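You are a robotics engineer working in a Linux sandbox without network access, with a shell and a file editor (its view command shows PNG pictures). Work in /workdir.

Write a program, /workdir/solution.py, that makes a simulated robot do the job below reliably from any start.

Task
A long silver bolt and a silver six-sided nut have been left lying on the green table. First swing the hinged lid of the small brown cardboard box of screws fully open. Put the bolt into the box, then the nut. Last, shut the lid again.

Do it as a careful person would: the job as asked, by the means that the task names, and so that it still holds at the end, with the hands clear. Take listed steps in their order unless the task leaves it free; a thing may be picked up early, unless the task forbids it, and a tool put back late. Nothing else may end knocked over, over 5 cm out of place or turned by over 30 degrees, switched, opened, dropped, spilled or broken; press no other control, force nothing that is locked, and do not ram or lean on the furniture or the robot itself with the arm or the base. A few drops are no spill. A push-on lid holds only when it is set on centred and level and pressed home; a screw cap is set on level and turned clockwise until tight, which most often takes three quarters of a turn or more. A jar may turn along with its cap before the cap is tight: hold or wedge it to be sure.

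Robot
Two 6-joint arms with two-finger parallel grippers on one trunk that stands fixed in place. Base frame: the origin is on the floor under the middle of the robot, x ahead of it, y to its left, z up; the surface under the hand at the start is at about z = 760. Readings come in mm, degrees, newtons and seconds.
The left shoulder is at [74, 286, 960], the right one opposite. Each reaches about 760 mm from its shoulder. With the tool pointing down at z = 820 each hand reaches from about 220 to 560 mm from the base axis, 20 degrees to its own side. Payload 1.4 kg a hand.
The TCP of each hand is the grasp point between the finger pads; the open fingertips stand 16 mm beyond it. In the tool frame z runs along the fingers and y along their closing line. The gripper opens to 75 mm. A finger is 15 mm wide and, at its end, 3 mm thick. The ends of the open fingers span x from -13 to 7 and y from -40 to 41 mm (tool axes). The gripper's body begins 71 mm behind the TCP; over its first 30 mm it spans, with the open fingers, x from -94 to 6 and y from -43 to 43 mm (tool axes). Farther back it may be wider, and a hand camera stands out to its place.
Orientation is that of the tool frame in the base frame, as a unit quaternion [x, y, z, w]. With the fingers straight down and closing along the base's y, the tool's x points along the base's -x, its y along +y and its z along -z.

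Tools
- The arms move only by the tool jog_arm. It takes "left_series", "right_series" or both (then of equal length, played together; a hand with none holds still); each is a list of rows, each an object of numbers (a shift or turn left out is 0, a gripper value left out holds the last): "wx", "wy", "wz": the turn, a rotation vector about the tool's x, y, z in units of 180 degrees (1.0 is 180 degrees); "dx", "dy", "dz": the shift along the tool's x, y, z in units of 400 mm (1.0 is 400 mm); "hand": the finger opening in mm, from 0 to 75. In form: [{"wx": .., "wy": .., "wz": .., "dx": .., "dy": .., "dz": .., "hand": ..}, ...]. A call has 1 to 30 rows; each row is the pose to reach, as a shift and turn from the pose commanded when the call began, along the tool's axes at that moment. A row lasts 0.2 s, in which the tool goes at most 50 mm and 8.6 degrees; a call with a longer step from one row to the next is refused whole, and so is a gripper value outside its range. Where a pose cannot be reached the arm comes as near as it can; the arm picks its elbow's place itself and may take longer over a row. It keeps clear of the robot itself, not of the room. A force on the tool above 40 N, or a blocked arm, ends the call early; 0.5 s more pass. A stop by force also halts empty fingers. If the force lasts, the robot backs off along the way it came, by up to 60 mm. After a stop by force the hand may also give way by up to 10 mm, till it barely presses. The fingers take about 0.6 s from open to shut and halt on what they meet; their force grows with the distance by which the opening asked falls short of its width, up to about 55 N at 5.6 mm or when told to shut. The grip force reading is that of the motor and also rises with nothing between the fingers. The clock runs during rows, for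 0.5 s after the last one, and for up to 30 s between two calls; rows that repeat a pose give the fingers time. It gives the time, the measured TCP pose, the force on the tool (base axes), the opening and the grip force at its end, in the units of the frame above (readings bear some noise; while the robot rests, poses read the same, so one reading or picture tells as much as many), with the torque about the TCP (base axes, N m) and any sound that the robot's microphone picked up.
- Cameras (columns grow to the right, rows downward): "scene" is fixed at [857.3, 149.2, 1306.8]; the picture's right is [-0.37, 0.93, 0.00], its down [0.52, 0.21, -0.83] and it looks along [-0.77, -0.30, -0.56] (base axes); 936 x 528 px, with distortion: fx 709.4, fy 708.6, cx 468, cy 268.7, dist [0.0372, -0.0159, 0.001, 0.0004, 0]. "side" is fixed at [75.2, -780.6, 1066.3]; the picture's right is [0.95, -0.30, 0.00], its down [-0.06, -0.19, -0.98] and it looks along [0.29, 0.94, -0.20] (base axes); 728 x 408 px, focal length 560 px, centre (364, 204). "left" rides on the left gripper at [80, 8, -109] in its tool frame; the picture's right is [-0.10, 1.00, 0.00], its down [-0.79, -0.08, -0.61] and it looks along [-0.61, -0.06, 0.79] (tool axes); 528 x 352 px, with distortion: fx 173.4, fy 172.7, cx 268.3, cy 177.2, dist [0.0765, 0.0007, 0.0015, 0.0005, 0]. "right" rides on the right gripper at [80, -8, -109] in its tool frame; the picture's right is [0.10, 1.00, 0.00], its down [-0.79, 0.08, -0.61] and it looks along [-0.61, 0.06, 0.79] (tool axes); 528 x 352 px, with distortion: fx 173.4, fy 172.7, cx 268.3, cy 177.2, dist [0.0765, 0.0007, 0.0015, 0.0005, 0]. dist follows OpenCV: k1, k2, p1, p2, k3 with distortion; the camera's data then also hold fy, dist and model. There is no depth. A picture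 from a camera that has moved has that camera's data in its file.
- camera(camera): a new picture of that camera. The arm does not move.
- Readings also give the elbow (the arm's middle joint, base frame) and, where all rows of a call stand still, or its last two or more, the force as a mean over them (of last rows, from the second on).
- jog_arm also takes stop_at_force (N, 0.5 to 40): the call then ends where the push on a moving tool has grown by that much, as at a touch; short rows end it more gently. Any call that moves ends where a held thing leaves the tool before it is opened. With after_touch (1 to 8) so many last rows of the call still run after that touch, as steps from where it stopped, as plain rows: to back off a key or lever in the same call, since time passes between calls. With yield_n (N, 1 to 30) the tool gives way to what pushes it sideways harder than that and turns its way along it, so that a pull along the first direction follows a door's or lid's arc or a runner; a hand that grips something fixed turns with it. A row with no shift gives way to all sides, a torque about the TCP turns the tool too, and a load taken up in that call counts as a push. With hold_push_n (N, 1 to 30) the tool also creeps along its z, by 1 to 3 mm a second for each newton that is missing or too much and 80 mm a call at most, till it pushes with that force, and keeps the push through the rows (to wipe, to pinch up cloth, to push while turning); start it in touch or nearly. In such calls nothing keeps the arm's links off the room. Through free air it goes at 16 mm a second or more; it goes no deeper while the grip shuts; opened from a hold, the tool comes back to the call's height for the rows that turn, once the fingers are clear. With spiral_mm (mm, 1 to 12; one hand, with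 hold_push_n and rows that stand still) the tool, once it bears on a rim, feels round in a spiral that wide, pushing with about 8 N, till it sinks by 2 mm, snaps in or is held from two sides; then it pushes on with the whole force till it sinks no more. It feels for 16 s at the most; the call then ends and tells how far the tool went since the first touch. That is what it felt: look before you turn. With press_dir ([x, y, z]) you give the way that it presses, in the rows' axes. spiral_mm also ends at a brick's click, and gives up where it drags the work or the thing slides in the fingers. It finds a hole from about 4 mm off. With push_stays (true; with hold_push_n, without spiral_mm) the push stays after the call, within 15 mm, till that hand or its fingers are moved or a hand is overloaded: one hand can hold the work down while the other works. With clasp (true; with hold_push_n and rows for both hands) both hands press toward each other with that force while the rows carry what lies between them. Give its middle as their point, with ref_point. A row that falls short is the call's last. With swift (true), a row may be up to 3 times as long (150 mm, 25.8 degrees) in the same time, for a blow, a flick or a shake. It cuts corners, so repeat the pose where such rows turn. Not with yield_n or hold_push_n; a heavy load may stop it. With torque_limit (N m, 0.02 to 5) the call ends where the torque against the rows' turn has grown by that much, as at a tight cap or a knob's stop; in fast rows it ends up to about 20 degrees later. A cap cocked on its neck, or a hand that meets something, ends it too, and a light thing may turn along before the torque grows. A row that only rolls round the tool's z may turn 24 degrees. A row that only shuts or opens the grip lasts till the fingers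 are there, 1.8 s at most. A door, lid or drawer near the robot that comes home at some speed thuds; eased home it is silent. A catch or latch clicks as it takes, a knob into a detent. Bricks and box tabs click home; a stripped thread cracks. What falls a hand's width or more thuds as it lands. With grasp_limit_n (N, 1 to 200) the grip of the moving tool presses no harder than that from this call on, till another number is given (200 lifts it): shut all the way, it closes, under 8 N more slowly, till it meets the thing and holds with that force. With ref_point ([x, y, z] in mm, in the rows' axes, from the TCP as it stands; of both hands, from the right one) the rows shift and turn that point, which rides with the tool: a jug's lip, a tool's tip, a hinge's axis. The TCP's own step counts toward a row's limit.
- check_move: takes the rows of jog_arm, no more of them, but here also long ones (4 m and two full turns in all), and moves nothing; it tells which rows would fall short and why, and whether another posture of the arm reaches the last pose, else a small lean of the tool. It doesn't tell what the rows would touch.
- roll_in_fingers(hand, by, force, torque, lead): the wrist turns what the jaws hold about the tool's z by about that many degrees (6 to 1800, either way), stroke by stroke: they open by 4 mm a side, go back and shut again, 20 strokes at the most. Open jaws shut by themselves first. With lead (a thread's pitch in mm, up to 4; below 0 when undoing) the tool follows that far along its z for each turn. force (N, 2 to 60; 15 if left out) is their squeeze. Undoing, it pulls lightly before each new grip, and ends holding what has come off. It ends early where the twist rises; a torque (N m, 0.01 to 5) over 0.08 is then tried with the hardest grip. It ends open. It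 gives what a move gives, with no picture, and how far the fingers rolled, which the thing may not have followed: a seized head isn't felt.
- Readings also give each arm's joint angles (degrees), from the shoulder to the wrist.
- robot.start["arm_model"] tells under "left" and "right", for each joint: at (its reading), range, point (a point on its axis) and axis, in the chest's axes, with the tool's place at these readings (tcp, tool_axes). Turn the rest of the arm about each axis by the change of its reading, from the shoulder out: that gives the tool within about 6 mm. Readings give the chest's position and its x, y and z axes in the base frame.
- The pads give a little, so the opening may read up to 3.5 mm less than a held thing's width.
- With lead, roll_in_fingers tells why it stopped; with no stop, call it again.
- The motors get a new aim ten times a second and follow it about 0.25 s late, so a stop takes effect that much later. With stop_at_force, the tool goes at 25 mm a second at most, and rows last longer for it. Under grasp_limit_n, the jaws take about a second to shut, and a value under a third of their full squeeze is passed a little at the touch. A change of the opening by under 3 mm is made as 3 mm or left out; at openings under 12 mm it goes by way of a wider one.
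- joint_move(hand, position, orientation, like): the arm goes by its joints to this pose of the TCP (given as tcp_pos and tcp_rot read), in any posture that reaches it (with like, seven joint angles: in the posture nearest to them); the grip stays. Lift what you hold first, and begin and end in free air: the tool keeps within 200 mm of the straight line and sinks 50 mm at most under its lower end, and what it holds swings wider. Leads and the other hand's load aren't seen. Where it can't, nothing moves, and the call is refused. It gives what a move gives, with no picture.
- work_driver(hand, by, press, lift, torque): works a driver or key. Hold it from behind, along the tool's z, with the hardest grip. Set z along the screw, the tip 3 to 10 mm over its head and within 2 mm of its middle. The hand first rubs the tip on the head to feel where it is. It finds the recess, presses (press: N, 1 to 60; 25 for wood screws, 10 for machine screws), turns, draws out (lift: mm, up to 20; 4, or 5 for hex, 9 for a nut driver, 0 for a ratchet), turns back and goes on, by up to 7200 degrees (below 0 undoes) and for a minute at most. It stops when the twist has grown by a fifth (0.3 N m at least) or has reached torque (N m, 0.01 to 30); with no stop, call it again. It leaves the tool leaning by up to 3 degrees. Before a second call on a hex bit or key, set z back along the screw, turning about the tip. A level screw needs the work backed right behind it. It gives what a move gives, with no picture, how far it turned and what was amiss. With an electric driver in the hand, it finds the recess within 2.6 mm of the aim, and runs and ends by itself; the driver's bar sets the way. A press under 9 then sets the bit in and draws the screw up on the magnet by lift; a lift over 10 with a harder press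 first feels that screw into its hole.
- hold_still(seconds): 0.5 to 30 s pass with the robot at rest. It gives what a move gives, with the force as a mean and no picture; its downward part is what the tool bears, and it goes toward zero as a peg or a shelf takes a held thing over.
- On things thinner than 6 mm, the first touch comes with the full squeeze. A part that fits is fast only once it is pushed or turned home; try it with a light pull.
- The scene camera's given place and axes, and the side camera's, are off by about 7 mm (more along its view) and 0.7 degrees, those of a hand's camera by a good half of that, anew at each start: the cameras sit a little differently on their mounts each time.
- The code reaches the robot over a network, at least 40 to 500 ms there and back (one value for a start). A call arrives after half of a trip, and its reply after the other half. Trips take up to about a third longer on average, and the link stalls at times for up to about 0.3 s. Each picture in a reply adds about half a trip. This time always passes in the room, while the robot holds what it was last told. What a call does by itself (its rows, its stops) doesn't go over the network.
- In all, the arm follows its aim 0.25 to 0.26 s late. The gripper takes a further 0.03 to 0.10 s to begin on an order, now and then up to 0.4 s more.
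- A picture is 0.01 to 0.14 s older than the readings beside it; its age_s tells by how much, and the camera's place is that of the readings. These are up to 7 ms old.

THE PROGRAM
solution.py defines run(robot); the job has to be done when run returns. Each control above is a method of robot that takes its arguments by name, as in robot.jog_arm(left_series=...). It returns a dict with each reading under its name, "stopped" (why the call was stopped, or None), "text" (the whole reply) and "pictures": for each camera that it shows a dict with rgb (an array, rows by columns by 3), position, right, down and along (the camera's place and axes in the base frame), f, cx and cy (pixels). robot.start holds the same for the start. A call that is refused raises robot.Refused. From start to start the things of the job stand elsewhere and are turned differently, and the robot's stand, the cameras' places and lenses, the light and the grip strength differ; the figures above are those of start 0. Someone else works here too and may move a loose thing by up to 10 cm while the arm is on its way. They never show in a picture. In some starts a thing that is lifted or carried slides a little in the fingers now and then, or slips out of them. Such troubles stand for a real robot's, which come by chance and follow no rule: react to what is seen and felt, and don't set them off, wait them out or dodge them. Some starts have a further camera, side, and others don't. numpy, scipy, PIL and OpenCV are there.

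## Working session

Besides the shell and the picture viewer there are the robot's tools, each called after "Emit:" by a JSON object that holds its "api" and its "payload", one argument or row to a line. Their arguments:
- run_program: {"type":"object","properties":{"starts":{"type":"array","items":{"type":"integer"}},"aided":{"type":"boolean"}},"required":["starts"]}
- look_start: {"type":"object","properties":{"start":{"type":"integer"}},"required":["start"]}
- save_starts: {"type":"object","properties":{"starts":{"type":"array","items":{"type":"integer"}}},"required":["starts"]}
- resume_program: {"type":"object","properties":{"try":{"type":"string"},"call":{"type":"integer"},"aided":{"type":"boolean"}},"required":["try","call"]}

Start 0 reads:
t: 0.0
left_tcp_pos: [267.0, 59.9, 1002.3]
left_tcp_rot: [0.002, 1.0, -0.001, 0.004]
left_contact_force: [-0.6, -0.3, 0.0]
left_ft_torque: [-0.01, 0.05, -0.02]
left_grip_width: 75.0
left_grip_force: 0.1
left_joint angles: [43.9, 16.6, 0.0, 80.4, 82.7, 90.2, 43.7]
left_elbow: [128.7, 234.1, 1213.0]
right_tcp_pos: [283.5, -176.0, 1002.2]
right_tcp_rot: [0.0, 1.0, 0.004, 0.001]
right_contact_force: [0.3, 0.2, 0.0]
right_ft_torque: [0.01, 0.0, 0.02]
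right_grip_width: 75.0
right_grip_force: 0.0
right_joint angles: [24.6, 4.8, 0.0, 94.6, 80.3, 89.6, 24.7]
right_elbow: [98.1, -282.0, 1222.9]
chest position: [0.1, -0.1, 959.9]
chest axes: [[1.0, -0.0002, 0.0], [0.0002, 1.0, 0.0], [0.0, 0.0, 1.0]]
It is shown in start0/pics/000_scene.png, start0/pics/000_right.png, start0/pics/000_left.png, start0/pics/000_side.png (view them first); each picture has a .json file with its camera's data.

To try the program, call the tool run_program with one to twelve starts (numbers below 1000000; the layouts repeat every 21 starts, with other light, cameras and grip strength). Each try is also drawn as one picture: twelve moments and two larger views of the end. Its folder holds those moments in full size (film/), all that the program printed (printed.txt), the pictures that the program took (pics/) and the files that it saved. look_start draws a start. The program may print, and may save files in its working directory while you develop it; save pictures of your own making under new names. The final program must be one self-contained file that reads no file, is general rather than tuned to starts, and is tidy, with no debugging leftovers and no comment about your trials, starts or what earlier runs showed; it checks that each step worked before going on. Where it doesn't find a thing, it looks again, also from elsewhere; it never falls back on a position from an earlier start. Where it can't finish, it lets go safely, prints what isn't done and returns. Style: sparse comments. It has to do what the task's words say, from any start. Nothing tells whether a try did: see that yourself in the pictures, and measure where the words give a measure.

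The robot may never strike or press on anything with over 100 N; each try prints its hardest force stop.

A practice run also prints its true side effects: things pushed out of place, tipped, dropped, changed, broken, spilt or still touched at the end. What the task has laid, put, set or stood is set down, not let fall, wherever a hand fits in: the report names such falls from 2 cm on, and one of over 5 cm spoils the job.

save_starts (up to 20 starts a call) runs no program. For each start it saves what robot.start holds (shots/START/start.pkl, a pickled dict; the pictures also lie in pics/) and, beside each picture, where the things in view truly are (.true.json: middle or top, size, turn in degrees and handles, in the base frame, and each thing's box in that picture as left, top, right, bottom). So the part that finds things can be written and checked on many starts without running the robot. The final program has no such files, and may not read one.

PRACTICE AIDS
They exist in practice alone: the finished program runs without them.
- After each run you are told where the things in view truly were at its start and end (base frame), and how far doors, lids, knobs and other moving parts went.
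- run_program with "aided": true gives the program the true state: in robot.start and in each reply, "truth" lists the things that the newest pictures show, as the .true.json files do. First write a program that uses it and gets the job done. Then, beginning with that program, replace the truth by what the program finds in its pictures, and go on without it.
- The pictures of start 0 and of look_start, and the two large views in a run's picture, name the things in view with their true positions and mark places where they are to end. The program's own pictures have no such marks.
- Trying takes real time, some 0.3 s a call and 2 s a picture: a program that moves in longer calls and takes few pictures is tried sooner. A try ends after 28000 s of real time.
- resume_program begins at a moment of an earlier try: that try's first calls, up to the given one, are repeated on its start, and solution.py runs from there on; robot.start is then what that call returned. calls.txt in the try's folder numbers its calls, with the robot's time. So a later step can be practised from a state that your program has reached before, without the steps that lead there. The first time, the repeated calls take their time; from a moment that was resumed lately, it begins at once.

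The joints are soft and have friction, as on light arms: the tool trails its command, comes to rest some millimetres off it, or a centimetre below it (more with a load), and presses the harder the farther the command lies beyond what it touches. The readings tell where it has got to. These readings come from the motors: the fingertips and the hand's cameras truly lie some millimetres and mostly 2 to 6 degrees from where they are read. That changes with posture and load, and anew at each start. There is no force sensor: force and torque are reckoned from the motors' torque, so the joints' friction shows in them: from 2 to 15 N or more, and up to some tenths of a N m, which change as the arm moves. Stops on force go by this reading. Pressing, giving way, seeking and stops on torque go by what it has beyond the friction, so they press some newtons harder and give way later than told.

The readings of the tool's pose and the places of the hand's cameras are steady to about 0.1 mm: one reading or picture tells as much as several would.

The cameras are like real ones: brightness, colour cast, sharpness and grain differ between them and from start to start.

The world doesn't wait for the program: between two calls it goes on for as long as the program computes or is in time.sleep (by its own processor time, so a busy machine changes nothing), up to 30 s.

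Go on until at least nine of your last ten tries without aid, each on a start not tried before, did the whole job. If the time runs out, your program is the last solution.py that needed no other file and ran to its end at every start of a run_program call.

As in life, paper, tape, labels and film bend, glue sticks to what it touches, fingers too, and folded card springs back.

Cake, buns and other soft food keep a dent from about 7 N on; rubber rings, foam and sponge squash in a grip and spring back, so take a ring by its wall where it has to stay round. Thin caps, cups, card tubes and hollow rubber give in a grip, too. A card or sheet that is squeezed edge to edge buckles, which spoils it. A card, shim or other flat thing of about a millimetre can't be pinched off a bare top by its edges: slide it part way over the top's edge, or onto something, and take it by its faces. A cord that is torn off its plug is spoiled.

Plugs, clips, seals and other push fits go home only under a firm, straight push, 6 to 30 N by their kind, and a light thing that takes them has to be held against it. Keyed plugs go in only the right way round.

```bash
cd /workdir; ls -laR . | head -50; cat start0/pics/*.json; nproc; free -g; python3 -c "import cv2, numpy, scipy; print(cv2.__version__, numpy.__version__, scipy.__version__)"; pip list 2>/dev/null
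```

```text
.:
total 16
drwxr-xr-x  4 agent agent 4096 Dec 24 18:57 .
drwxr-xr-x 22 root  root  4096 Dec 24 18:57 ..
drwxr-xr-x  2 agent agent 4096 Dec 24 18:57 pics
drwxr-xr-x  3 agent agent 4096 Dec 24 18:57 start0

./pics:
total 8
drwxr-xr-x 2 agent agent 4096 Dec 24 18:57 .
drwxr-xr-x 4 agent agent 4096 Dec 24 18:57 ..

./start0:
total 12
drwxr-xr-x 3 agent agent 4096 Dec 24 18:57 .
drwxr-xr-x 4 agent agent 4096 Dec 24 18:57 ..
drwxr-xr-x 2 agent agent 4096 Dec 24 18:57 pics

./start0/pics:
total 1632
drwxr-xr-x 2 agent agent   4096 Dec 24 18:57 .
drwxr-xr-x 3 agent agent   4096 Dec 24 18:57 ..
-rw-r--r-- 1 agent agent    273 Jan  1  1970 000_left.json
-rw-r--r-- 1 agent agent 286659 Jan  1  1970 000_left.png
-rw-r--r-- 1 agent agent    274 Jan  1  1970 000_right.json
-rw-r--r-- 1 agent agent 272121 Jan  1  1970 000_right.png
-rw-r--r-- 1 agent agent    272 Jan  1  1970 000_scene.json
-rw-r--r-- 1 agent agent 732095 Jan  1  1970 000_scene.png
-rw-r--r-- 1 agent agent    196 Jan  1  1970 000_side.json
-rw-r--r-- 1 agent agent 349656 Jan  1  1970 000_side.png
{"position": [186.2, 67.0, 1110.2], "right": [0.0995, 0.9951, -0.0007], "down": [0.7821, -0.0778, 0.6183], "along": [0.6152, -0.0621, -0.786], "f": 173.4, "cx": 268.3, "cy": 177.2, "fy": 172.7, "dist": [0.0765, 0.0007, 0.0015, 0.0005, 0], "model": "radial", "age_s": 0.043}{"position": [202.0, -183.8, 1111.9], "right": [-0.0988, 0.9951, 0.0079], "down": [0.7854, 0.0732, 0.6148], "along": [0.6112, 0.0669, -0.7887], "f": 173.4, "cx": 268.3, "cy": 177.2, "fy": 172.7, "dist": [0.0765, 0.0007, 0.0015, 0.0005, 0], "model": "radial", "age_s": 0.035}{"position": [857.3, 149.2, 1306.8], "right": [-0.3658, 0.9307, 0.0], "down": [0.5248, 0.2062, -0.8259], "along": [-0.7687, -0.3021, -0.5638], "f": 709.4, "cx": 468.0, "cy": 268.7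, "fy": 708.6, "dist": [0.0372, -0.0159, 0.001, 0.0004, 0], "model": "radial", "age_s": 0.06}{"position": [75.2, -780.6, 1066.3], "right": [0.9544, -0.2985, 0.0], "down": [-0.0596, -0.1907, -0.9798], "along": [0.2925, 0.9352, -0.1998], "f": 560.5, "cx": 364.0, "cy": 204.0, "age_s": 0.097}2
               total        used        free      shared  buff/cache   available
Mem:               3           0           3           0           0           3
Swap:              0           0           0
4.12.0 2.3.5 1.16.1
```

View /workdir/start0/pics/000_scene.png

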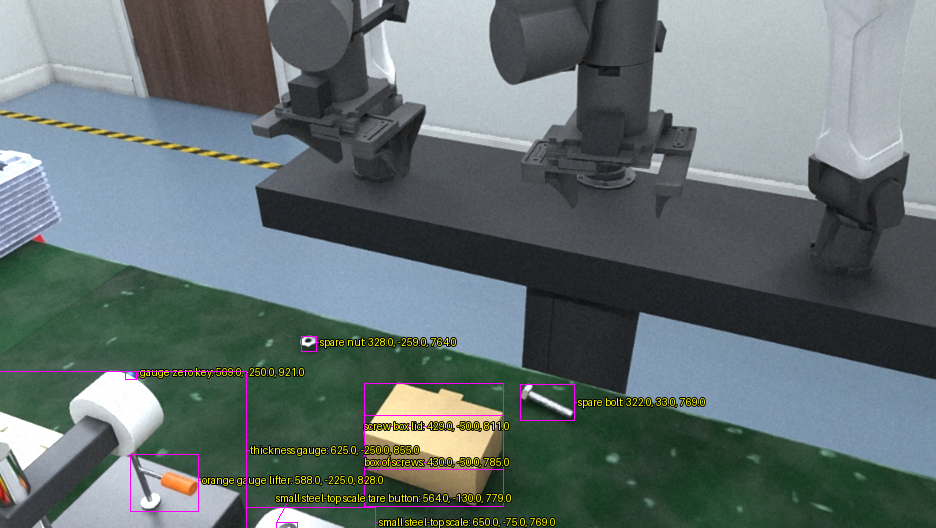

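View /workdir/start0/pics/000_right.png

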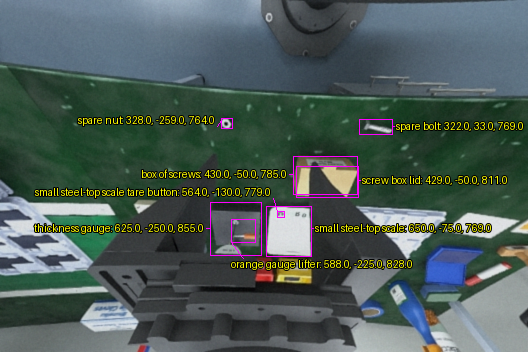

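View /workdir/start0/pics/000_left.png

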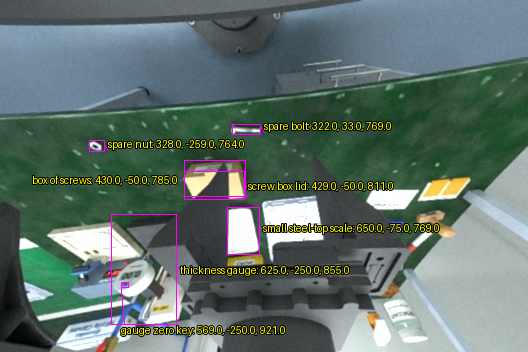

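View /workdir/start0/pics/000_side.png

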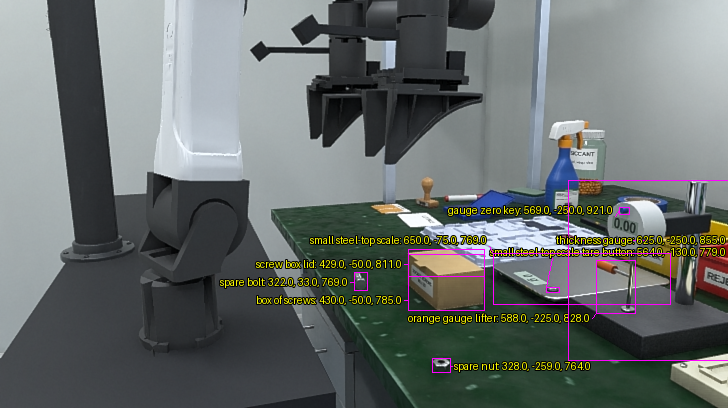

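Emit:
{"api": "save_starts", "payload": {
  "starts": [0,1,2,3,4,5,6,7,8,9,10,11,12,13,14,15,16,17,18,19]
}}

```text
shots/0: start.pkl, pics/000_scene.true.json, pics/000_right.true.json, pics/000_left.true.json, pics/000_side.true.json
shots/1: start.pkl, pics/000_scene.true.json, pics/000_right.true.json, pics/000_left.true.json, pics/000_side.true.json
shots/2: start.pkl, pics/000_scene.true.json, pics/000_right.true.json, pics/000_left.true.json, pics/000_side.true.json
shots/3: start.pkl, pics/000_scene.true.json, pics/000_right.true.json, pics/000_left.true.json, pics/000_side.true.json
shots/4: start.pkl, pics/000_scene.true.json, pics/000_right.true.json, pics/000_left.true.json, pics/000_side.true.json
shots/5: start.pkl, pics/000_scene.true.json, pics/000_right.true.json, pics/000_left.true.json, pics/000_side.true.json
shots/6: start.pkl, pics/000_scene.true.json, pics/000_right.true.json, pics/000_left.true.json, pics/000_side.true.json
shots/7: start.pkl, pics/000_scene.true.json, pics/000_right.true.json, pics/000_left.true.json, pics/000_side.true.json
shots/8: start.pkl, pics/000_scene.true.json, pics/000_right.true.json, pics/000_left.true.json, pics/000_side.true.json
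shots/9: start.pkl, pics/000_scene.true.json, pics/000_right.true.json, pics/000_left.true.json, pics/000_side.true.json
shots/10: start.pkl, pics/000_scene.true.json, pics/000_right.true.json, pics/000_left.true.json, pics/000_side.true.json
shots/11: start.pkl, pics/000_scene.true.json, pics/000_right.true.json, pics/000_left.true.json, pics/000_side.true.json
shots/12: start.pkl, pics/000_scene.true.json, pics/000_right.true.json, pics/000_left.true.json, pics/000_side.true.json
shots/13: start.pkl, pics/000_scene.true.json, pics/000_right.true.json, pics/000_left.true.json, pics/000_side.true.json
shots/14: start.pkl, pics/000_scene.true.json, pics/000_right.true.json, pics/000_left.true.json, pics/000_side.true.json
shots/15: start.pkl, pics/000_scene.true.json, pics/000_right.true.json, pics/000_left.true.json, pics/000_side.true.json
shots/16: start.pkl, pics/000_scene.true.json, pics/000_right.true.json, pics/000_left.true.json, pics/000_side.true.json
shots/17: start.pkl, pics/000_scene.true.json, pics/000_right.true.json, pics/000_left.true.json, pics/000_side.true.json
shots/18: start.pkl, pics/000_scene.true.json, pics/000_right.true.json, pics/000_left.true.json, pics/000_side.true.json
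shots/19: start.pkl, pics/000_scene.true.json, pics/000_right.true.json, pics/000_left.true.json, pics/000_side.true.json
```

```bash
cd /workdir; ls shots/0 shots/0/pics; cat shots/0/pics/000_scene.true.json; echo; python3 -c "
import pickle
s=pickle.load(open('shots/0/start.pkl','rb'))
for k,v in s.items():
    if k=='pictures':
        for c,p in v.items(): print(c,{a:(b if a!='rgb' else b.shape) for a,b in p.items()})
    else: print(k,repr(v))
"
```

```text
shots/0:
pics
start.pkl

shots/0/pics:
000_left.json
000_left.png
000_left.true.json
000_right.json
000_right.png
000_right.true.json
000_scene.json
000_scene.png
000_scene.true.json
000_side.json
000_side.png
000_side.true.json
{"time_s": 0.0, "things": [{"name": "screw box lid", "centre": [429.0, -50.0, 811.0], "handles": [[390.0, -50.0, 811.0]], "moves": "turns", "axis": [0.0, 1.0, 0.0], "pivot": [466.0, -50.0, 810.0], "now": -0.0, "shut_open": [0.0, 115.0], "box": [364, 383, 503, 469]}, {"name": "spare bolt", "centre": [322.0, 33.0, 769.0], "size": [58.0, 20.0, 17.0], "yaw": 78.0, "tilt": 0, "foot_top_z": [760.0, 777.0], "box": [520, 384, 574, 420]}, {"name": "spare nut", "centre": [328.0, -259.0, 764.0], "size": [19.0, 16.0, 8.0], "yaw": -26.0, "tilt": 0, "foot_top_z": [760.0, 768.0], "box": [301, 336, 316, 351]}, {"name": "box of screws", "centre": [430.0, -50.0, 785.0], "size": [112.0, 72.0, 50.0], "yaw": -90.0, "tilt": 0, "foot_top_z": [760.0, 810.0], "box": [364, 415, 503, 506]}, {"name": "gauge zero key", "centre": [569.0, -250.0, 921.0], "handles": [[565.0, -250.0, 921.0]], "moves": "slides", "axis": [1.0, 0.0, 0.0], "now": -0.0, "shut_open": [0.0, 2.0], "box": [125, 371, 136, 379]}, {"name": "orange gauge lifter", "centre": [588.0, -225.0, 828.0], "handles": [[588.0, -208.0, 835.0]], "moves": "slides",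 "axis": [0.0, 0.0, 1.0], "now": -0.0, "shut_open": [0.0, 20.0], "box": [130, 454, 198, 511]}, {"name": "small steel-top scale tare button", "centre": [564.0, -130.0, 779.0], "handles": [[564.0, -130.0, 781.0]], "moves": "slides", "axis": [0.0, 0.0, -1.0], "now": -0.0, "shut_open": [0.0, 2.0], "box": [276, 522, 297, 539]}, {"name": "thickness gauge", "centre": [625.0, -250.0, 855.0], "size": [130.0, 150.0, 190.0], "yaw": -90.0, "tilt": 0, "foot_top_z": [760.0, 950.0], "box": [-18, 371, 246, 542]}, {"name": "small steel-top scale", "centre": [650.0, -75.0, 769.0], "size": [170.0, 220.0, 18.0], "yaw": -90.0, "tilt": 0, "foot_top_z": [760.0, 778.0], "box": [246, 507, 375, 539]}]}
stopped None
text 't: 0.0\nleft_tcp_pos: [267.0, 59.9, 1002.3]\nleft_tcp_rot: [0.002, 1.0, -0.001, 0.004]\nleft_contact_force: [-0.6, -0.3, 0.0]\nleft_ft_torque: [-0.01, 0.05, -0.02]\nleft_grip_width: 75.0\nleft_grip_force: 0.1\nleft_joint angles: [43.9, 16.6, 0.0, 80.4, 82.7, 90.2, 43.7]\nleft_elbow: [128.7, 234.1, 1213.0]\nright_tcp_pos: [283.5, -176.0, 1002.2]\nright_tcp_rot: [0.0, 1.0, 0.004, 0.001]\nright_contact_force: [0.3, 0.2, 0.0]\nright_ft_torque: [0.01, 0.0, 0.02]\nright_grip_width: 75.0\nright_grip_force: 0.0\nright_joint angles: [24.6, 4.8, 0.0, 94.6, 80.3, 89.6, 24.7]\nright_elbow: [98.1, -282.0, 1222.9]\nchest position: [0.1, -0.1, 959.9]\nchest axes: [[1.0, -0.0002, 0.0], [0.0002, 1.0, 0.0], [0.0, 0.0, 1.0]]'
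t 0.0
left_tcp_pos [267.0, 59.9, 1002.3]
left_tcp_rot [0.002, 1.0, -0.001, 0.004]
left_contact_force [-0.6, -0.3, 0.0]
left_ft_torque [-0.01, 0.05, -0.02]
left_grip_width 75.0
left_grip_force 0.1
left_joint angles [43.9, 16.6, 0.0, 80.4, 82.7, 90.2, 43.7]
left_elbow [128.7, 234.1, 1213.0]
right_tcp_pos [283.5, -176.0, 1002.2]
right_tcp_rot [0.0, 1.0, 0.004, 0.001]
right_contact_force [0.3, 0.2, 0.0]
right_ft_torque [0.01, 0.0, 0.02]
right_grip_width 75.0
right_grip_force 0.0
right_joint angles [24.6, 4.8, 0.0, 94.6, 80.3, 89.6, 24.7]
right_elbow [98.1, -282.0, 1222.9]
chest position [0.1, -0.1, 959.9]
chest axes [[1.0, -0.0002, 0.0], [0.0002, 1.0, 0.0], [0.0, 0.0, 1.0]]
scene {'position': array([ 857.3,  149.2, 1306.8]), 'right': array([-0.3658,  0.9307,  0.    ]), 'down': array([ 0.5248,  0.2062, -0.8259]), 'along': array([-0.7687, -0.3021, -0.5638]), 'f': 709.4, 'cx': 468.0, 'cy': 268.7, 'fy': 708.6, 'dist': array([ 0.0372, -0.0159,  0.001 ,  0.0004,  0.    ]), 'model': 'radial', 'age_s': 0.06, 'rgb': (528, 936, 3)}
right {'position': array([ 202. , -183.8, 1111.9]), 'right': array([-0.0988,  0.9951,  0.0079]), 'down': array([0.7854, 0.0732, 0.6148]), 'along': array([ 0.6112,  0.0669, -0.7887]), 'f': 173.4, 'cx': 268.3, 'cy': 177.2, 'fy': 172.7, 'dist': array([0.0765, 0.0007, 0.0015, 0.0005, 0.    ]), 'model': 'radial', 'age_s': 0.035, 'rgb': (352, 528, 3)}
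left {'position': array([ 186.2,   67. , 1110.2]), 'right': array([ 9.950e-02,  9.951e-01, -7.000e-04]), 'down': array([ 0.7821, -0.0778,  0.6183]), 'along': array([ 0.6152, -0.0621, -0.786 ]), 'f': 173.4, 'cx': 268.3, 'cy': 177.2, 'fy': 172.7, 'dist': array([0.0765, 0.0007, 0.0015, 0.0005, 0.    ]), 'model': 'radial', 'age_s': 0.043, 'rgb': (352, 528, 3)}
side {'position': array([  75.2, -780.6, 1066.3]), 'right': array([ 0.9544, -0.2985,  0.    ]), 'down': array([-0.0596, -0.1907, -0.9798]), 'along': array([ 0.2925,  0.9352, -0.1998]), 'f': 560.5, 'cx': 364.0, 'cy': 204.0, 'age_s': 0.097, 'rgb': (408, 728, 3)}
arm_model {'left': {'at': [43.86, 16.58, 0.0, 80.36, 82.69, 90.23, 43.67], 'range': [[-148.0, 173.0], [-88.0, 118.0], [0.0, 0.0], [2.0, 175.0], [-88.0, 88.0], [2.0, 178.0], [-118.0, 118.0]], 'point': [[60.0, 300.0, -40.9], [74.4, 286.1, 0.0], [74.4, 286.1, 0.0], [128.7, 233.9, 253.0], [309.3, 60.4, 282.9], [338.1, 32.7, 209.2], [309.9, 60.0, 173.6]], 'axis': [[0.0, 0.0, -1.0], [0.6929, 0.721, 0.0], [0.0, 0.0, 0.0], [0.6929, 0.721, 0.0], [0.6929, 0.721, 0.0], [0.721, -0.6929, 0.0064], [-0.0073, 0.0016, 1.0]], 'slides': [False, False, False, False, False, False, False], 'tcp': [266.9, 59.9, 42.3], 'tool_axes': [[-1.0, 0.0033, -0.0073], [0.0034, 1.0, -0.0015], [0.0073, -0.0016, -1.0]]}, 'right': {'at': [24.64, 4.78, 0.0, 94.57, 80.33, 89.62, 24.66], 'range': [[-148.0, 173.0], [-88.0, 118.0], [0.0, 0.0], [2.0, 175.0], [-88.0, 88.0], [2.0, 178.0], [-118.0, 118.0]], 'point': [[60.0, -300.0, -40.9], [78.2, -291.6, 0.0], [78.2, -291.6, 0.0], [98.2, -282.5, 263.1], [326.8, -177.6, 282.5], [363.0, -161.0, 208.7], [327.2, -177.2, 173.2]], 'axis': [[0.0, 0.0, 1.0], [-0.417, 0.9089, 0.0], [0.0, 0.0, 0.0], [-0.417, 0.9089, 0.0], [-0.417, 0.9089, 0.0], [-0.9089, -0.417, -0.0055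], [0.0022, 0.0082, -1.0]], 'slides': [False, False, False, False, False, False, False], 'tcp': [283.5, -176.1, 42.1], 'tool_axes': [[-1.0, 0.0003, -0.0022], [0.0002, 1.0, 0.0082], [0.0022, 0.0082, -1.0]]}}
```

Emit:
{"api": "save_starts", "payload": {
  "starts": [20,21,22,23,24,25,26,27,28,29,30,31,32,33,34,35,36,37,38,39]
}}

```text
shots/20: start.pkl, pics/000_scene.true.json, pics/000_right.true.json, pics/000_left.true.json, pics/000_side.true.json
shots/21: start.pkl, pics/000_scene.true.json, pics/000_right.true.json, pics/000_left.true.json, pics/000_side.true.json
shots/22: start.pkl, pics/000_scene.true.json, pics/000_right.true.json, pics/000_left.true.json, pics/000_side.true.json
shots/23: start.pkl, pics/000_scene.true.json, pics/000_right.true.json, pics/000_left.true.json, pics/000_side.true.json
shots/24: start.pkl, pics/000_scene.true.json, pics/000_right.true.json, pics/000_left.true.json, pics/000_side.true.json
shots/25: start.pkl, pics/000_scene.true.json, pics/000_right.true.json, pics/000_left.true.json, pics/000_side.true.json
shots/26: start.pkl, pics/000_scene.true.json, pics/000_right.true.json, pics/000_left.true.json, pics/000_side.true.json
shots/27: start.pkl, pics/000_scene.true.json, pics/000_right.true.json, pics/000_left.true.json, pics/000_side.true.json
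shots/28: start.pkl, pics/000_scene.true.json, pics/000_right.true.json, pics/000_left.true.json, pics/000_side.true.json
shots/29: start.pkl, pics/000_scene.true.json, pics/000_right.true.json, pics/000_left.true.json, pics/000_side.true.json
shots/30: start.pkl, pics/000_scene.true.json, pics/000_right.true.json, pics/000_left.true.json, pics/000_side.true.json
shots/31: start.pkl, pics/000_scene.true.json, pics/000_right.true.json, pics/000_left.true.json, pics/000_side.true.json
shots/32: start.pkl, pics/000_scene.true.json, pics/000_right.true.json, pics/000_left.true.json, pics/000_side.true.json
shots/33: start.pkl, pics/000_scene.true.json, pics/000_right.true.json, pics/000_left.true.json, pics/000_side.true.json
shots/34: start.pkl, pics/000_scene.true.json, pics/000_right.true.json, pics/000_left.true.json, pics/000_side.true.json
shots/35: start.pkl, pics/000_scene.true.json, pics/000_right.true.json, pics/000_left.true.json, pics/000_side.true.json
shots/36: start.pkl, pics/000_scene.true.json, pics/000_right.true.json, pics/000_left.true.json, pics/000_side.true.json
shots/37: start.pkl, pics/000_scene.true.json, pics/000_right.true.json, pics/000_left.true.json, pics/000_side.true.json
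shots/38: start.pkl, pics/000_scene.true.json, pics/000_right.true.json, pics/000_left.true.json, pics/000_side.true.json
shots/39: start.pkl, pics/000_scene.true.json, pics/000_right.true.json, pics/000_left.true.json, pics/000_side.true.json
```

```bash
cd /workdir; mkdir -p dev; cat > dev/common.py <<'E'
import pickle, json, glob, numpy as np, cv2
def load(i):
    s=pickle.load(open(f'/workdir/shots/{i}/start.pkl','rb'))
    T={}
    for f in glob.glob(f'/workdir/shots/{i}/pics/*.true.json'):
        for t in json.load(open(f))['things']: T[t['name']]=t
    return s,T
E
cd dev; python3 -c "
from common import *
for i in range(40):
    s,T=load(i)
    b=T['box of screws'];l=T['screw box lid'];bo=T.get('spare bolt');n=T.get('spare nut')
    print(i,list(s['pictures']),'box',b['centre'],b['size'],b['yaw'],'h',l['handles'],l['shut_open'],'bolt',bo['centre'],bo['size'],bo['yaw'],'nut',n['centre'],n['size'],n['yaw'])
for i in range(21):
    s,T=load(i)
    print(i,s['left_tcp_pos'],s['right_tcp_pos'],s['chest position'],s['pictures']['scene']['position'],s['pictures']['scene']['f'],s['pictures']['scene']['rgb'].shape,s['pictures']['left']['f'],[(k,v['centre'],v['yaw']) for k,v in T.items() if 'size' in v and k not in('box of screws','spare bolt','spare nut')])
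"
```

```text
0 ['scene', 'right', 'left', 'side'] box [430.0, -50.0, 785.0] [112.0, 72.0, 50.0] -90.0 h [[390.0, -50.0, 811.0]] [0.0, 115.0] bolt [322.0, 33.0, 769.0] [58.0, 20.0, 17.0] 78.0 nut [328.0, -259.0, 764.0] [19.0, 16.0, 8.0] -26.0
1 ['scene', 'right', 'left', 'side'] box [430.0, 50.0, 785.0] [112.0, 72.0, 50.0] -90.0 h [[390.0, 50.0, 811.0]] [0.0, 115.0] bolt [479.0, 240.0, 769.0] [58.0, 20.0, 17.0] 57.0 nut [349.0, -95.0, 764.0] [19.0, 16.0, 8.0] -154.0
2 ['scene', 'right', 'left', 'side'] box [480.0, 50.0, 785.0] [112.0, 72.0, 50.0] -90.0 h [[440.0, 50.0, 811.0]] [0.0, 115.0] bolt [388.0, 259.0, 769.0] [58.0, 20.0, 17.0] -40.0 nut [427.0, -144.0, 764.0] [19.0, 16.0, 8.0] 170.0
3 ['scene', 'right', 'left', 'side'] box [430.0, -50.0, 785.0] [112.0, 72.0, 50.0] -90.0 h [[390.0, -50.0, 811.0]] [0.0, 115.0] bolt [382.0, 127.0, 769.0] [58.0, 20.0, 17.0] 163.0 nut [438.0, -221.0, 764.0] [19.0, 16.0, 8.0] 167.0
4 ['scene', 'right', 'left', 'side'] box [430.0, 0.0, 785.0] [112.0, 72.0, 50.0] -90.0 h [[390.0, 0.0, 811.0]] [0.0, 115.0] bolt [350.0, 129.0, 769.0] [58.0, 20.0, 17.0] -12.0 nut [426.0, -118.0, 764.0] [19.0, 16.0, 8.0] 21.0
5 ['scene', 'right', 'left', 'side'] box [430.0, 50.0, 785.0] [112.0, 72.0, 50.0] -90.0 h [[390.0, 50.0, 811.0]] [0.0, 115.0] bolt [405.0, 154.0, 769.0] [58.0, 20.0, 17.0] -53.0 nut [330.0, -108.0, 764.0] [19.0, 16.0, 8.0] -55.0
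6 ['scene', 'right', 'left', 'side'] box [430.0, 0.0, 785.0] [112.0, 72.0, 50.0] -90.0 h [[390.0, 0.0, 811.0]] [0.0, 115.0] bolt [511.0, 43.0, 769.0] [58.0, 20.0, 17.0] -77.0 nut [467.0, -284.0, 764.0] [19.0, 16.0, 8.0] -41.0
7 ['scene', 'right', 'left', 'side'] box [430.0, -50.0, 785.0] [112.0, 72.0, 50.0] -90.0 h [[390.0, -50.0, 811.0]] [0.0, 115.0] bolt [322.0, 43.0, 769.0] [58.0, 20.0, 17.0] 61.0 nut [318.0, -245.0, 764.0] [19.0, 16.0, 8.0] -174.0
8 ['scene', 'right', 'left', 'side'] box [430.0, 50.0, 785.0] [112.0, 72.0, 50.0] -90.0 h [[390.0, 50.0, 811.0]] [0.0, 115.0] bolt [495.0, 170.0, 769.0] [58.0, 20.0, 17.0] 61.0 nut [318.0, 3.0, 764.0] [19.0, 16.0, 8.0] 146.0
9 ['scene', 'right', 'left', 'side'] box [430.0, 0.0, 785.0] [112.0, 72.0, 50.0] -90.0 h [[390.0, 0.0, 811.0]] [0.0, 115.0] bolt [467.0, 89.0, 769.0] [58.0, 20.0, 17.0] -159.0 nut [404.0, -161.0, 764.0] [19.0, 16.0, 8.0] -101.0
10 ['scene', 'right', 'left', 'side'] box [430.0, 0.0, 785.0] [112.0, 72.0, 50.0] -90.0 h [[390.0, 0.0, 811.0]] [0.0, 115.0] bolt [340.0, 130.0, 769.0] [58.0, 20.0, 17.0] 171.0 nut [385.0, -242.0, 764.0] [19.0, 16.0, 8.0] 25.0
11 ['scene', 'right', 'left', 'side'] box [480.0, 0.0, 785.0] [112.0, 72.0, 50.0] -90.0 h [[440.0, 0.0, 811.0]] [0.0, 115.0] bolt [492.0, 219.0, 769.0] [58.0, 20.0, 17.0] 41.0 nut [553.0, -113.0, 764.0] [19.0, 16.0, 8.0] -91.0
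12 ['scene', 'right', 'left', 'side'] box [380.0, -50.0, 785.0] [112.0, 72.0, 50.0] -90.0 h [[340.0, -50.0, 811.0]] [0.0, 115.0] bolt [443.0, 107.0, 769.0] [58.0, 20.0, 17.0] -153.0 nut [452.0, -131.0, 764.0] [19.0, 16.0, 8.0] 129.0
13 ['scene', 'right', 'left', 'side'] box [430.0, 50.0, 785.0] [112.0, 72.0, 50.0] -90.0 h [[390.0, 50.0, 811.0]] [0.0, 115.0] bolt [401.0, 211.0, 769.0] [58.0, 20.0, 17.0] 156.0 nut [491.0, -133.0, 764.0] [19.0, 16.0, 8.0] 2.0
14 ['scene', 'right', 'left', 'side'] box [430.0, 0.0, 785.0] [112.0, 72.0, 50.0] -90.0 h [[390.0, 0.0, 811.0]] [0.0, 115.0] bolt [327.0, 64.0, 769.0] [58.0, 20.0, 17.0] 8.0 nut [370.0, -107.0, 764.0] [19.0, 16.0, 8.0] 66.0
15 ['scene', 'right', 'left', 'side'] box [430.0, -50.0, 785.0] [112.0, 72.0, 50.0] -90.0 h [[390.0, -50.0, 811.0]] [0.0, 115.0] bolt [330.0, 71.0, 769.0] [58.0, 20.0, 17.0] -143.0 nut [381.0, -232.0, 764.0] [19.0, 16.0, 8.0] -47.0
16 ['scene', 'right', 'left', 'side'] box [480.0, -50.0, 785.0] [112.0, 72.0, 50.0] -90.0 h [[440.0, -50.0, 811.0]] [0.0, 115.0] bolt [448.0, 67.0, 769.0] [58.0, 20.0, 17.0] -66.0 nut [399.0, -212.0, 764.0] [19.0, 16.0, 8.0] -152.0
17 ['scene', 'right', 'left', 'side'] box [430.0, -50.0, 785.0] [112.0, 72.0, 50.0] -90.0 h [[390.0, -50.0, 811.0]] [0.0, 115.0] bolt [366.0, 47.0, 769.0] [58.0, 20.0, 17.0] -3.0 nut [390.0, -339.0, 764.0] [19.0, 16.0, 8.0] 9.0
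18 ['scene', 'right', 'left', 'side'] box [430.0, 0.0, 785.0] [112.0, 72.0, 50.0] -90.0 h [[390.0, 0.0, 811.0]] [0.0, 115.0] bolt [314.0, 111.0, 769.0] [58.0, 20.0, 17.0] 122.0 nut [434.0, -83.0, 764.0] [19.0, 16.0, 8.0] -67.0
19 ['scene', 'right', 'left', 'side'] box [430.0, 0.0, 785.0] [112.0, 72.0, 50.0] -90.0 h [[390.0, 0.0, 811.0]] [0.0, 115.0] bolt [324.0, 136.0, 769.0] [58.0, 20.0, 17.0] -3.0 nut [412.0, -113.0, 764.0] [19.0, 16.0, 8.0] 121.0
20 ['scene', 'right', 'left', 'side'] box [430.0, -50.0, 785.0] [112.0, 72.0, 50.0] -90.0 h [[390.0, -50.0, 811.0]] [0.0, 115.0] bolt [401.0, 61.0, 769.0] [58.0, 20.0, 17.0] -38.0 nut [293.0, -242.0, 764.0] [19.0, 16.0, 8.0] 146.0
21 ['scene', 'right', 'left', 'side'] box [430.0, -50.0, 785.0] [112.0, 72.0, 50.0] -90.0 h [[390.0, -50.0, 811.0]] [0.0, 115.0] bolt [322.0, 33.0, 769.0] [58.0, 20.0, 17.0] 78.0 nut [328.0, -259.0, 764.0] [19.0, 16.0, 8.0] -26.0
22 ['scene', 'right', 'left', 'side'] box [430.0, 50.0, 785.0] [112.0, 72.0, 50.0] -90.0 h [[390.0, 50.0, 811.0]] [0.0, 115.0] bolt [479.0, 240.0, 769.0] [58.0, 20.0, 17.0] 57.0 nut [349.0, -95.0, 764.0] [19.0, 16.0, 8.0] -154.0
23 ['scene', 'right', 'left', 'side'] box [480.0, 50.0, 785.0] [112.0, 72.0, 50.0] -90.0 h [[440.0, 50.0, 811.0]] [0.0, 115.0] bolt [388.0, 259.0, 769.0] [58.0, 20.0, 17.0] -40.0 nut [427.0, -144.0, 764.0] [19.0, 16.0, 8.0] 170.0
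24 ['scene', 'right', 'left', 'side'] box [430.0, -50.0, 785.0] [112.0, 72.0, 50.0] -90.0 h [[390.0, -50.0, 811.0]] [0.0, 115.0] bolt [382.0, 127.0, 769.0] [58.0, 20.0, 17.0] 163.0 nut [438.0, -221.0, 764.0] [19.0, 16.0, 8.0] 167.0
25 ['scene', 'right', 'left', 'side'] box [430.0, 0.0, 785.0] [112.0, 72.0, 50.0] -90.0 h [[390.0, 0.0, 811.0]] [0.0, 115.0] bolt [350.0, 129.0, 769.0] [58.0, 20.0, 17.0] -12.0 nut [426.0, -118.0, 764.0] [19.0, 16.0, 8.0] 21.0
26 ['scene', 'right', 'left', 'side'] box [430.0, 50.0, 785.0] [112.0, 72.0, 50.0] -90.0 h [[390.0, 50.0, 811.0]] [0.0, 115.0] bolt [405.0, 154.0, 769.0] [58.0, 20.0, 17.0] -53.0 nut [330.0, -108.0, 764.0] [19.0, 16.0, 8.0] -55.0
27 ['scene', 'right', 'left', 'side'] box [430.0, 0.0, 785.0] [112.0, 72.0, 50.0] -90.0 h [[390.0, 0.0, 811.0]] [0.0, 115.0] bolt [511.0, 43.0, 769.0] [58.0, 20.0, 17.0] -77.0 nut [467.0, -284.0, 764.0] [19.0, 16.0, 8.0] -41.0
28 ['scene', 'right', 'left', 'side'] box [430.0, -50.0, 785.0] [112.0, 72.0, 50.0] -90.0 h [[390.0, -50.0, 811.0]] [0.0, 115.0] bolt [322.0, 43.0, 769.0] [58.0, 20.0, 17.0] 61.0 nut [318.0, -245.0, 764.0] [19.0, 16.0, 8.0] -174.0
29 ['scene', 'right', 'left', 'side'] box [430.0, 50.0, 785.0] [112.0, 72.0, 50.0] -90.0 h [[390.0, 50.0, 811.0]] [0.0, 115.0] bolt [495.0, 170.0, 769.0] [58.0, 20.0, 17.0] 61.0 nut [318.0, 3.0, 764.0] [19.0, 16.0, 8.0] 146.0
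30 ['scene', 'right', 'left', 'side'] box [430.0, 0.0, 785.0] [112.0, 72.0, 50.0] -90.0 h [[390.0, 0.0, 811.0]] [0.0, 115.0] bolt [467.0, 89.0, 769.0] [58.0, 20.0, 17.0] -159.0 nut [404.0, -161.0, 764.0] [19.0, 16.0, 8.0] -101.0
31 ['scene', 'right', 'left', 'side'] box [430.0, 0.0, 785.0] [112.0, 72.0, 50.0] -90.0 h [[390.0, 0.0, 811.0]] [0.0, 115.0] bolt [340.0, 130.0, 769.0] [58.0, 20.0, 17.0] 171.0 nut [385.0, -242.0, 764.0] [19.0, 16.0, 8.0] 25.0
32 ['scene', 'right', 'left', 'side'] box [480.0, 0.0, 785.0] [112.0, 72.0, 50.0] -90.0 h [[440.0, 0.0, 811.0]] [0.0, 115.0] bolt [492.0, 219.0, 769.0] [58.0, 20.0, 17.0] 41.0 nut [553.0, -113.0, 764.0] [19.0, 16.0, 8.0] -91.0
33 ['scene', 'right', 'left', 'side'] box [380.0, -50.0, 785.0] [112.0, 72.0, 50.0] -90.0 h [[340.0, -50.0, 811.0]] [0.0, 115.0] bolt [443.0, 107.0, 769.0] [58.0, 20.0, 17.0] -153.0 nut [452.0, -131.0, 764.0] [19.0, 16.0, 8.0] 129.0
34 ['scene', 'right', 'left', 'side'] box [430.0, 50.0, 785.0] [112.0, 72.0, 50.0] -90.0 h [[390.0, 50.0, 811.0]] [0.0, 115.0] bolt [401.0, 211.0, 769.0] [58.0, 20.0, 17.0] 156.0 nut [491.0, -133.0, 764.0] [19.0, 16.0, 8.0] 2.0
35 ['scene', 'right', 'left', 'side'] box [430.0, 0.0, 785.0] [112.0, 72.0, 50.0] -90.0 h [[390.0, 0.0, 811.0]] [0.0, 115.0] bolt [327.0, 64.0, 769.0] [58.0, 20.0, 17.0] 8.0 nut [370.0, -107.0, 764.0] [19.0, 16.0, 8.0] 66.0
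36 ['scene', 'right', 'left', 'side'] box [430.0, -50.0, 785.0] [112.0, 72.0, 50.0] -90.0 h [[390.0, -50.0, 811.0]] [0.0, 115.0] bolt [330.0, 71.0, 769.0] [58.0, 20.0, 17.0] -143.0 nut [381.0, -232.0, 764.0] [19.0, 16.0, 8.0] -47.0
37 ['scene', 'right', 'left', 'side'] box [480.0, -50.0, 785.0] [112.0, 72.0, 50.0] -90.0 h [[440.0, -50.0, 811.0]] [0.0, 115.0] bolt [448.0, 67.0, 769.0] [58.0, 20.0, 17.0] -66.0 nut [399.0, -212.0, 764.0] [19.0, 16.0, 8.0] -152.0
38 ['scene', 'right', 'left', 'side'] box [430.0, -50.0, 785.0] [112.0, 72.0, 50.0] -90.0 h [[390.0, -50.0, 811.0]] [0.0, 115.0] bolt [366.0, 47.0, 769.0] [58.0, 20.0, 17.0] -3.0 nut [390.0, -339.0, 764.0] [19.0, 16.0, 8.0] 9.0
39 ['scene', 'right', 'left', 'side'] box [430.0, 0.0, 785.0] [112.0, 72.0, 50.0] -90.0 h [[390.0, 0.0, 811.0]] [0.0, 115.0] bolt [314.0, 111.0, 769.0] [58.0, 20.0, 17.0] 122.0 nut [434.0, -83.0, 764.0] [19.0, 16.0, 8.0] -67.0
0 [267.0, 59.9, 1002.3] [283.5, -176.0, 1002.2] [0.1, -0.1, 959.9] [ 857.3  149.2 1306.8] 709.4 (528, 936, 3) 173.4 [('thickness gauge', [625.0, -250.0, 855.0], -90.0), ('small steel-top scale', [650.0, -75.0, 769.0], -90.0)]
1 [320.5, 234.4, 1001.9] [268.2, -46.6, 1002.6] [0.1, 0.0, 960.1] [ 271.6 -472.9 1458.4] 690.5 (528, 936, 3) 173.4 [('thickness gauge', [625.0, -150.0, 855.0], -90.0), ('small steel-top scale', [650.0, 25.0, 769.0], -90.0), ('lot card', [585.0, 510.0, 760.0], -97.0)]
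2 [244.0, 117.6, 1032.7] [259.4, -85.3, 1001.9] [-0.0, 0.0, 960.0] [ 411.3 -499.9 1425.7] 609.7 (528, 936, 3) 173.4 []
3 [265.8, 66.0, 1001.3] [323.6, -224.5, 1001.9] [-0.1, 0.1, 959.9] [ 901.   137.  1358.4] 709.4 (528, 936, 3) 173.4 [('thickness gauge', [625.0, -250.0, 855.0], -90.0), ('small steel-top scale', [650.0, -75.0, 769.0], -90.0)]
4 [304.5, 135.6, 1002.1] [260.9, -81.9, 1002.2] [-0.0, -0.0, 960.1] [ 856.9   -1.4 1379.2] 700.1 (528, 936, 3) 173.4 [('thickness gauge', [625.0, -200.0, 855.0], -90.0), ('small steel-top scale', [650.0, -25.0, 769.0], -90.0)]
5 [300.6, 140.9, 1022.3] [310.3, -124.3, 1002.2] [-0.1, -0.0, 959.8] [ 494.9  548.3 1392.1] 709.4 (528, 936, 3) 173.4 [('thickness gauge', [625.0, -150.0, 855.0], -90.0), ('small steel-top scale', [650.0, 25.0, 769.0], -90.0)]
6 [252.1, 104.3, 1025.0] [292.1, -160.8, 1002.2] [0.0, 0.0, 960.0] [ 340.9 -698.8 1389.6] 622.3 (528, 936, 3) 173.4 [('thickness gauge', [625.0, -200.0, 855.0], -90.0), ('small steel-top scale', [650.0, -25.0, 769.0], -90.0)]
7 [263.1, 74.7, 1002.1] [300.6, -152.3, 1005.0] [0.1, 0.1, 960.3] [ 828.3 -147.2 1412.4] 698.4 (528, 936, 3) 173.4 [('thickness gauge', [625.0, -250.0, 855.0], -90.0), ('small steel-top scale', [650.0, -75.0, 769.0], -90.0)]
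8 [319.6, 231.0, 1001.8] [264.9, -68.5, 1002.3] [0.1, 0.1, 960.0] [ 400.9 -473.7 1415.5] 709.4 (528, 936, 3) 173.4 [('thickness gauge', [625.0, -150.0, 855.0], -90.0)]
9 [302.1, 141.5, 1002.3] [257.3, -90.9, 1002.8] [0.1, 0.1, 960.0] [ 848.1   15.7 1408.7] 663.4 (528, 936, 3) 173.4 [('thickness gauge', [625.0, -200.0, 855.0], -90.0)]
10 [254.7, 95.2, 1002.0] [286.3, -171.0, 1001.8] [-0.0, 0.1, 959.8] [ 868.3 -286.6 1330. ] 709.4 (528, 936, 3) 173.4 [('thickness gauge', [625.0, -200.0, 855.0], -90.0)]
11 [298.1, 150.1, 1002.1] [306.4, -128.6, 1001.6] [-0.1, -0.1, 960.0] [ 952.1 -278.  1307.7] 656.7 (528, 936, 3) 173.4 [('thickness gauge', [675.0, -200.0, 855.0], -90.0)]
12 [266.9, 61.0, 1002.4] [327.1, -218.9, 1001.6] [0.1, -0.0, 960.0] [ 864.8  -61.3 1385. ] 672.3 (528, 936, 3) 173.4 [('thickness gauge', [575.0, -250.0, 855.0], -90.0), ('small steel-top scale', [600.0, -75.0, 769.0], -90.0)]
13 [302.5, 138.4, 1002.1] [262.0, -77.6, 1001.9] [0.1, -0.0, 960.0] [ 414.  -455.8 1509.8] 709.4 (528, 936, 3) 173.4 [('thickness gauge', [625.0, -150.0, 855.0], -90.0), ('small steel-top scale', [650.0, 25.0, 769.0], -90.0)]
14 [249.7, 107.6, 1023.1] [309.3, -126.7, 1001.7] [-0.1, -0.2, 960.1] [ 773.3  250.9 1401.9] 709.4 (528, 936, 3) 173.4 [('thickness gauge', [625.0, -200.0, 855.0], -90.0), ('small steel-top scale', [650.0, -25.0, 769.0], -90.0)]
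15 [264.9, 62.0, 1002.5] [318.3, -232.2, 1001.8] [0.0, -0.0, 959.9] [ 878.  -270.2 1301.7] 698.5 (528, 936, 3) 173.4 [('thickness gauge', [625.0, -250.0, 855.0], -90.0), ('small steel-top scale', [650.0, -75.0, 769.0], -90.0)]
16 [268.3, 53.5, 1002.4] [321.9, -227.9, 1001.9] [0.0, 0.0, 960.0] [ 807.6  309.7 1334.2] 709.4 (528, 936, 3) 173.4 [('thickness gauge', [675.0, -250.0, 855.0], -90.0)]
17 [264.1, 72.6, 1002.1] [326.4, -220.4, 1001.9] [0.0, 0.2, 960.0] [ 418.8  444.2 1418. ] 709.4 (528, 936, 3) 173.4 [('thickness gauge', [625.0, -250.0, 855.0], -90.0), ('small steel-top scale', [650.0, -75.0, 769.0], -90.0)]
18 [300.9, 142.7, 1002.5] [302.8, -137.3, 1001.7] [0.1, 0.0, 960.1] [ 510.5  578.2 1824.4] 709.4 (528, 936, 3) 173.4 [('thickness gauge', [625.0, -200.0, 855.0], -90.0), ('small steel-top scale', [650.0, -25.0, 769.0], -90.0)]
19 [310.2, 119.9, 1002.3] [255.6, -96.3, 1001.3] [0.1, -0.0, 960.1] [ 434.9 -495.5 1437.3] 709.4 (528, 936, 3) 173.4 [('small steel-top scale', [650.0, -25.0, 769.0], -90.0), ('thickness gauge', [625.0, -200.0, 855.0], -90.0)]
20 [267.2, 58.1, 1002.3] [328.7, -217.9, 1001.8] [-0.1, -0.2, 960.0] [ 507.6  418.4 1430.8] 709.4 (528, 936, 3) 173.4 [('thickness gauge', [625.0, -250.0, 855.0], -90.0), ('small steel-top scale', [650.0, -75.0, 769.0], -90.0)]
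```

```bash
cd /workdir/dev; python3 -c "
from common import *
for k in range(2):
  ims=[cv2.resize(load(i)[0]['pictures']['scene']['rgb'][:,:,::-1],(624,352),interpolation=cv2.INTER_AREA) for i in range(12*k,12*k+12)]
  cv2.imwrite(f'm{k}.png',np.vstack([np.hstack(ims[r*3:r*3+3]) for r in range(4)]))
"
```

```text
(no output)
```

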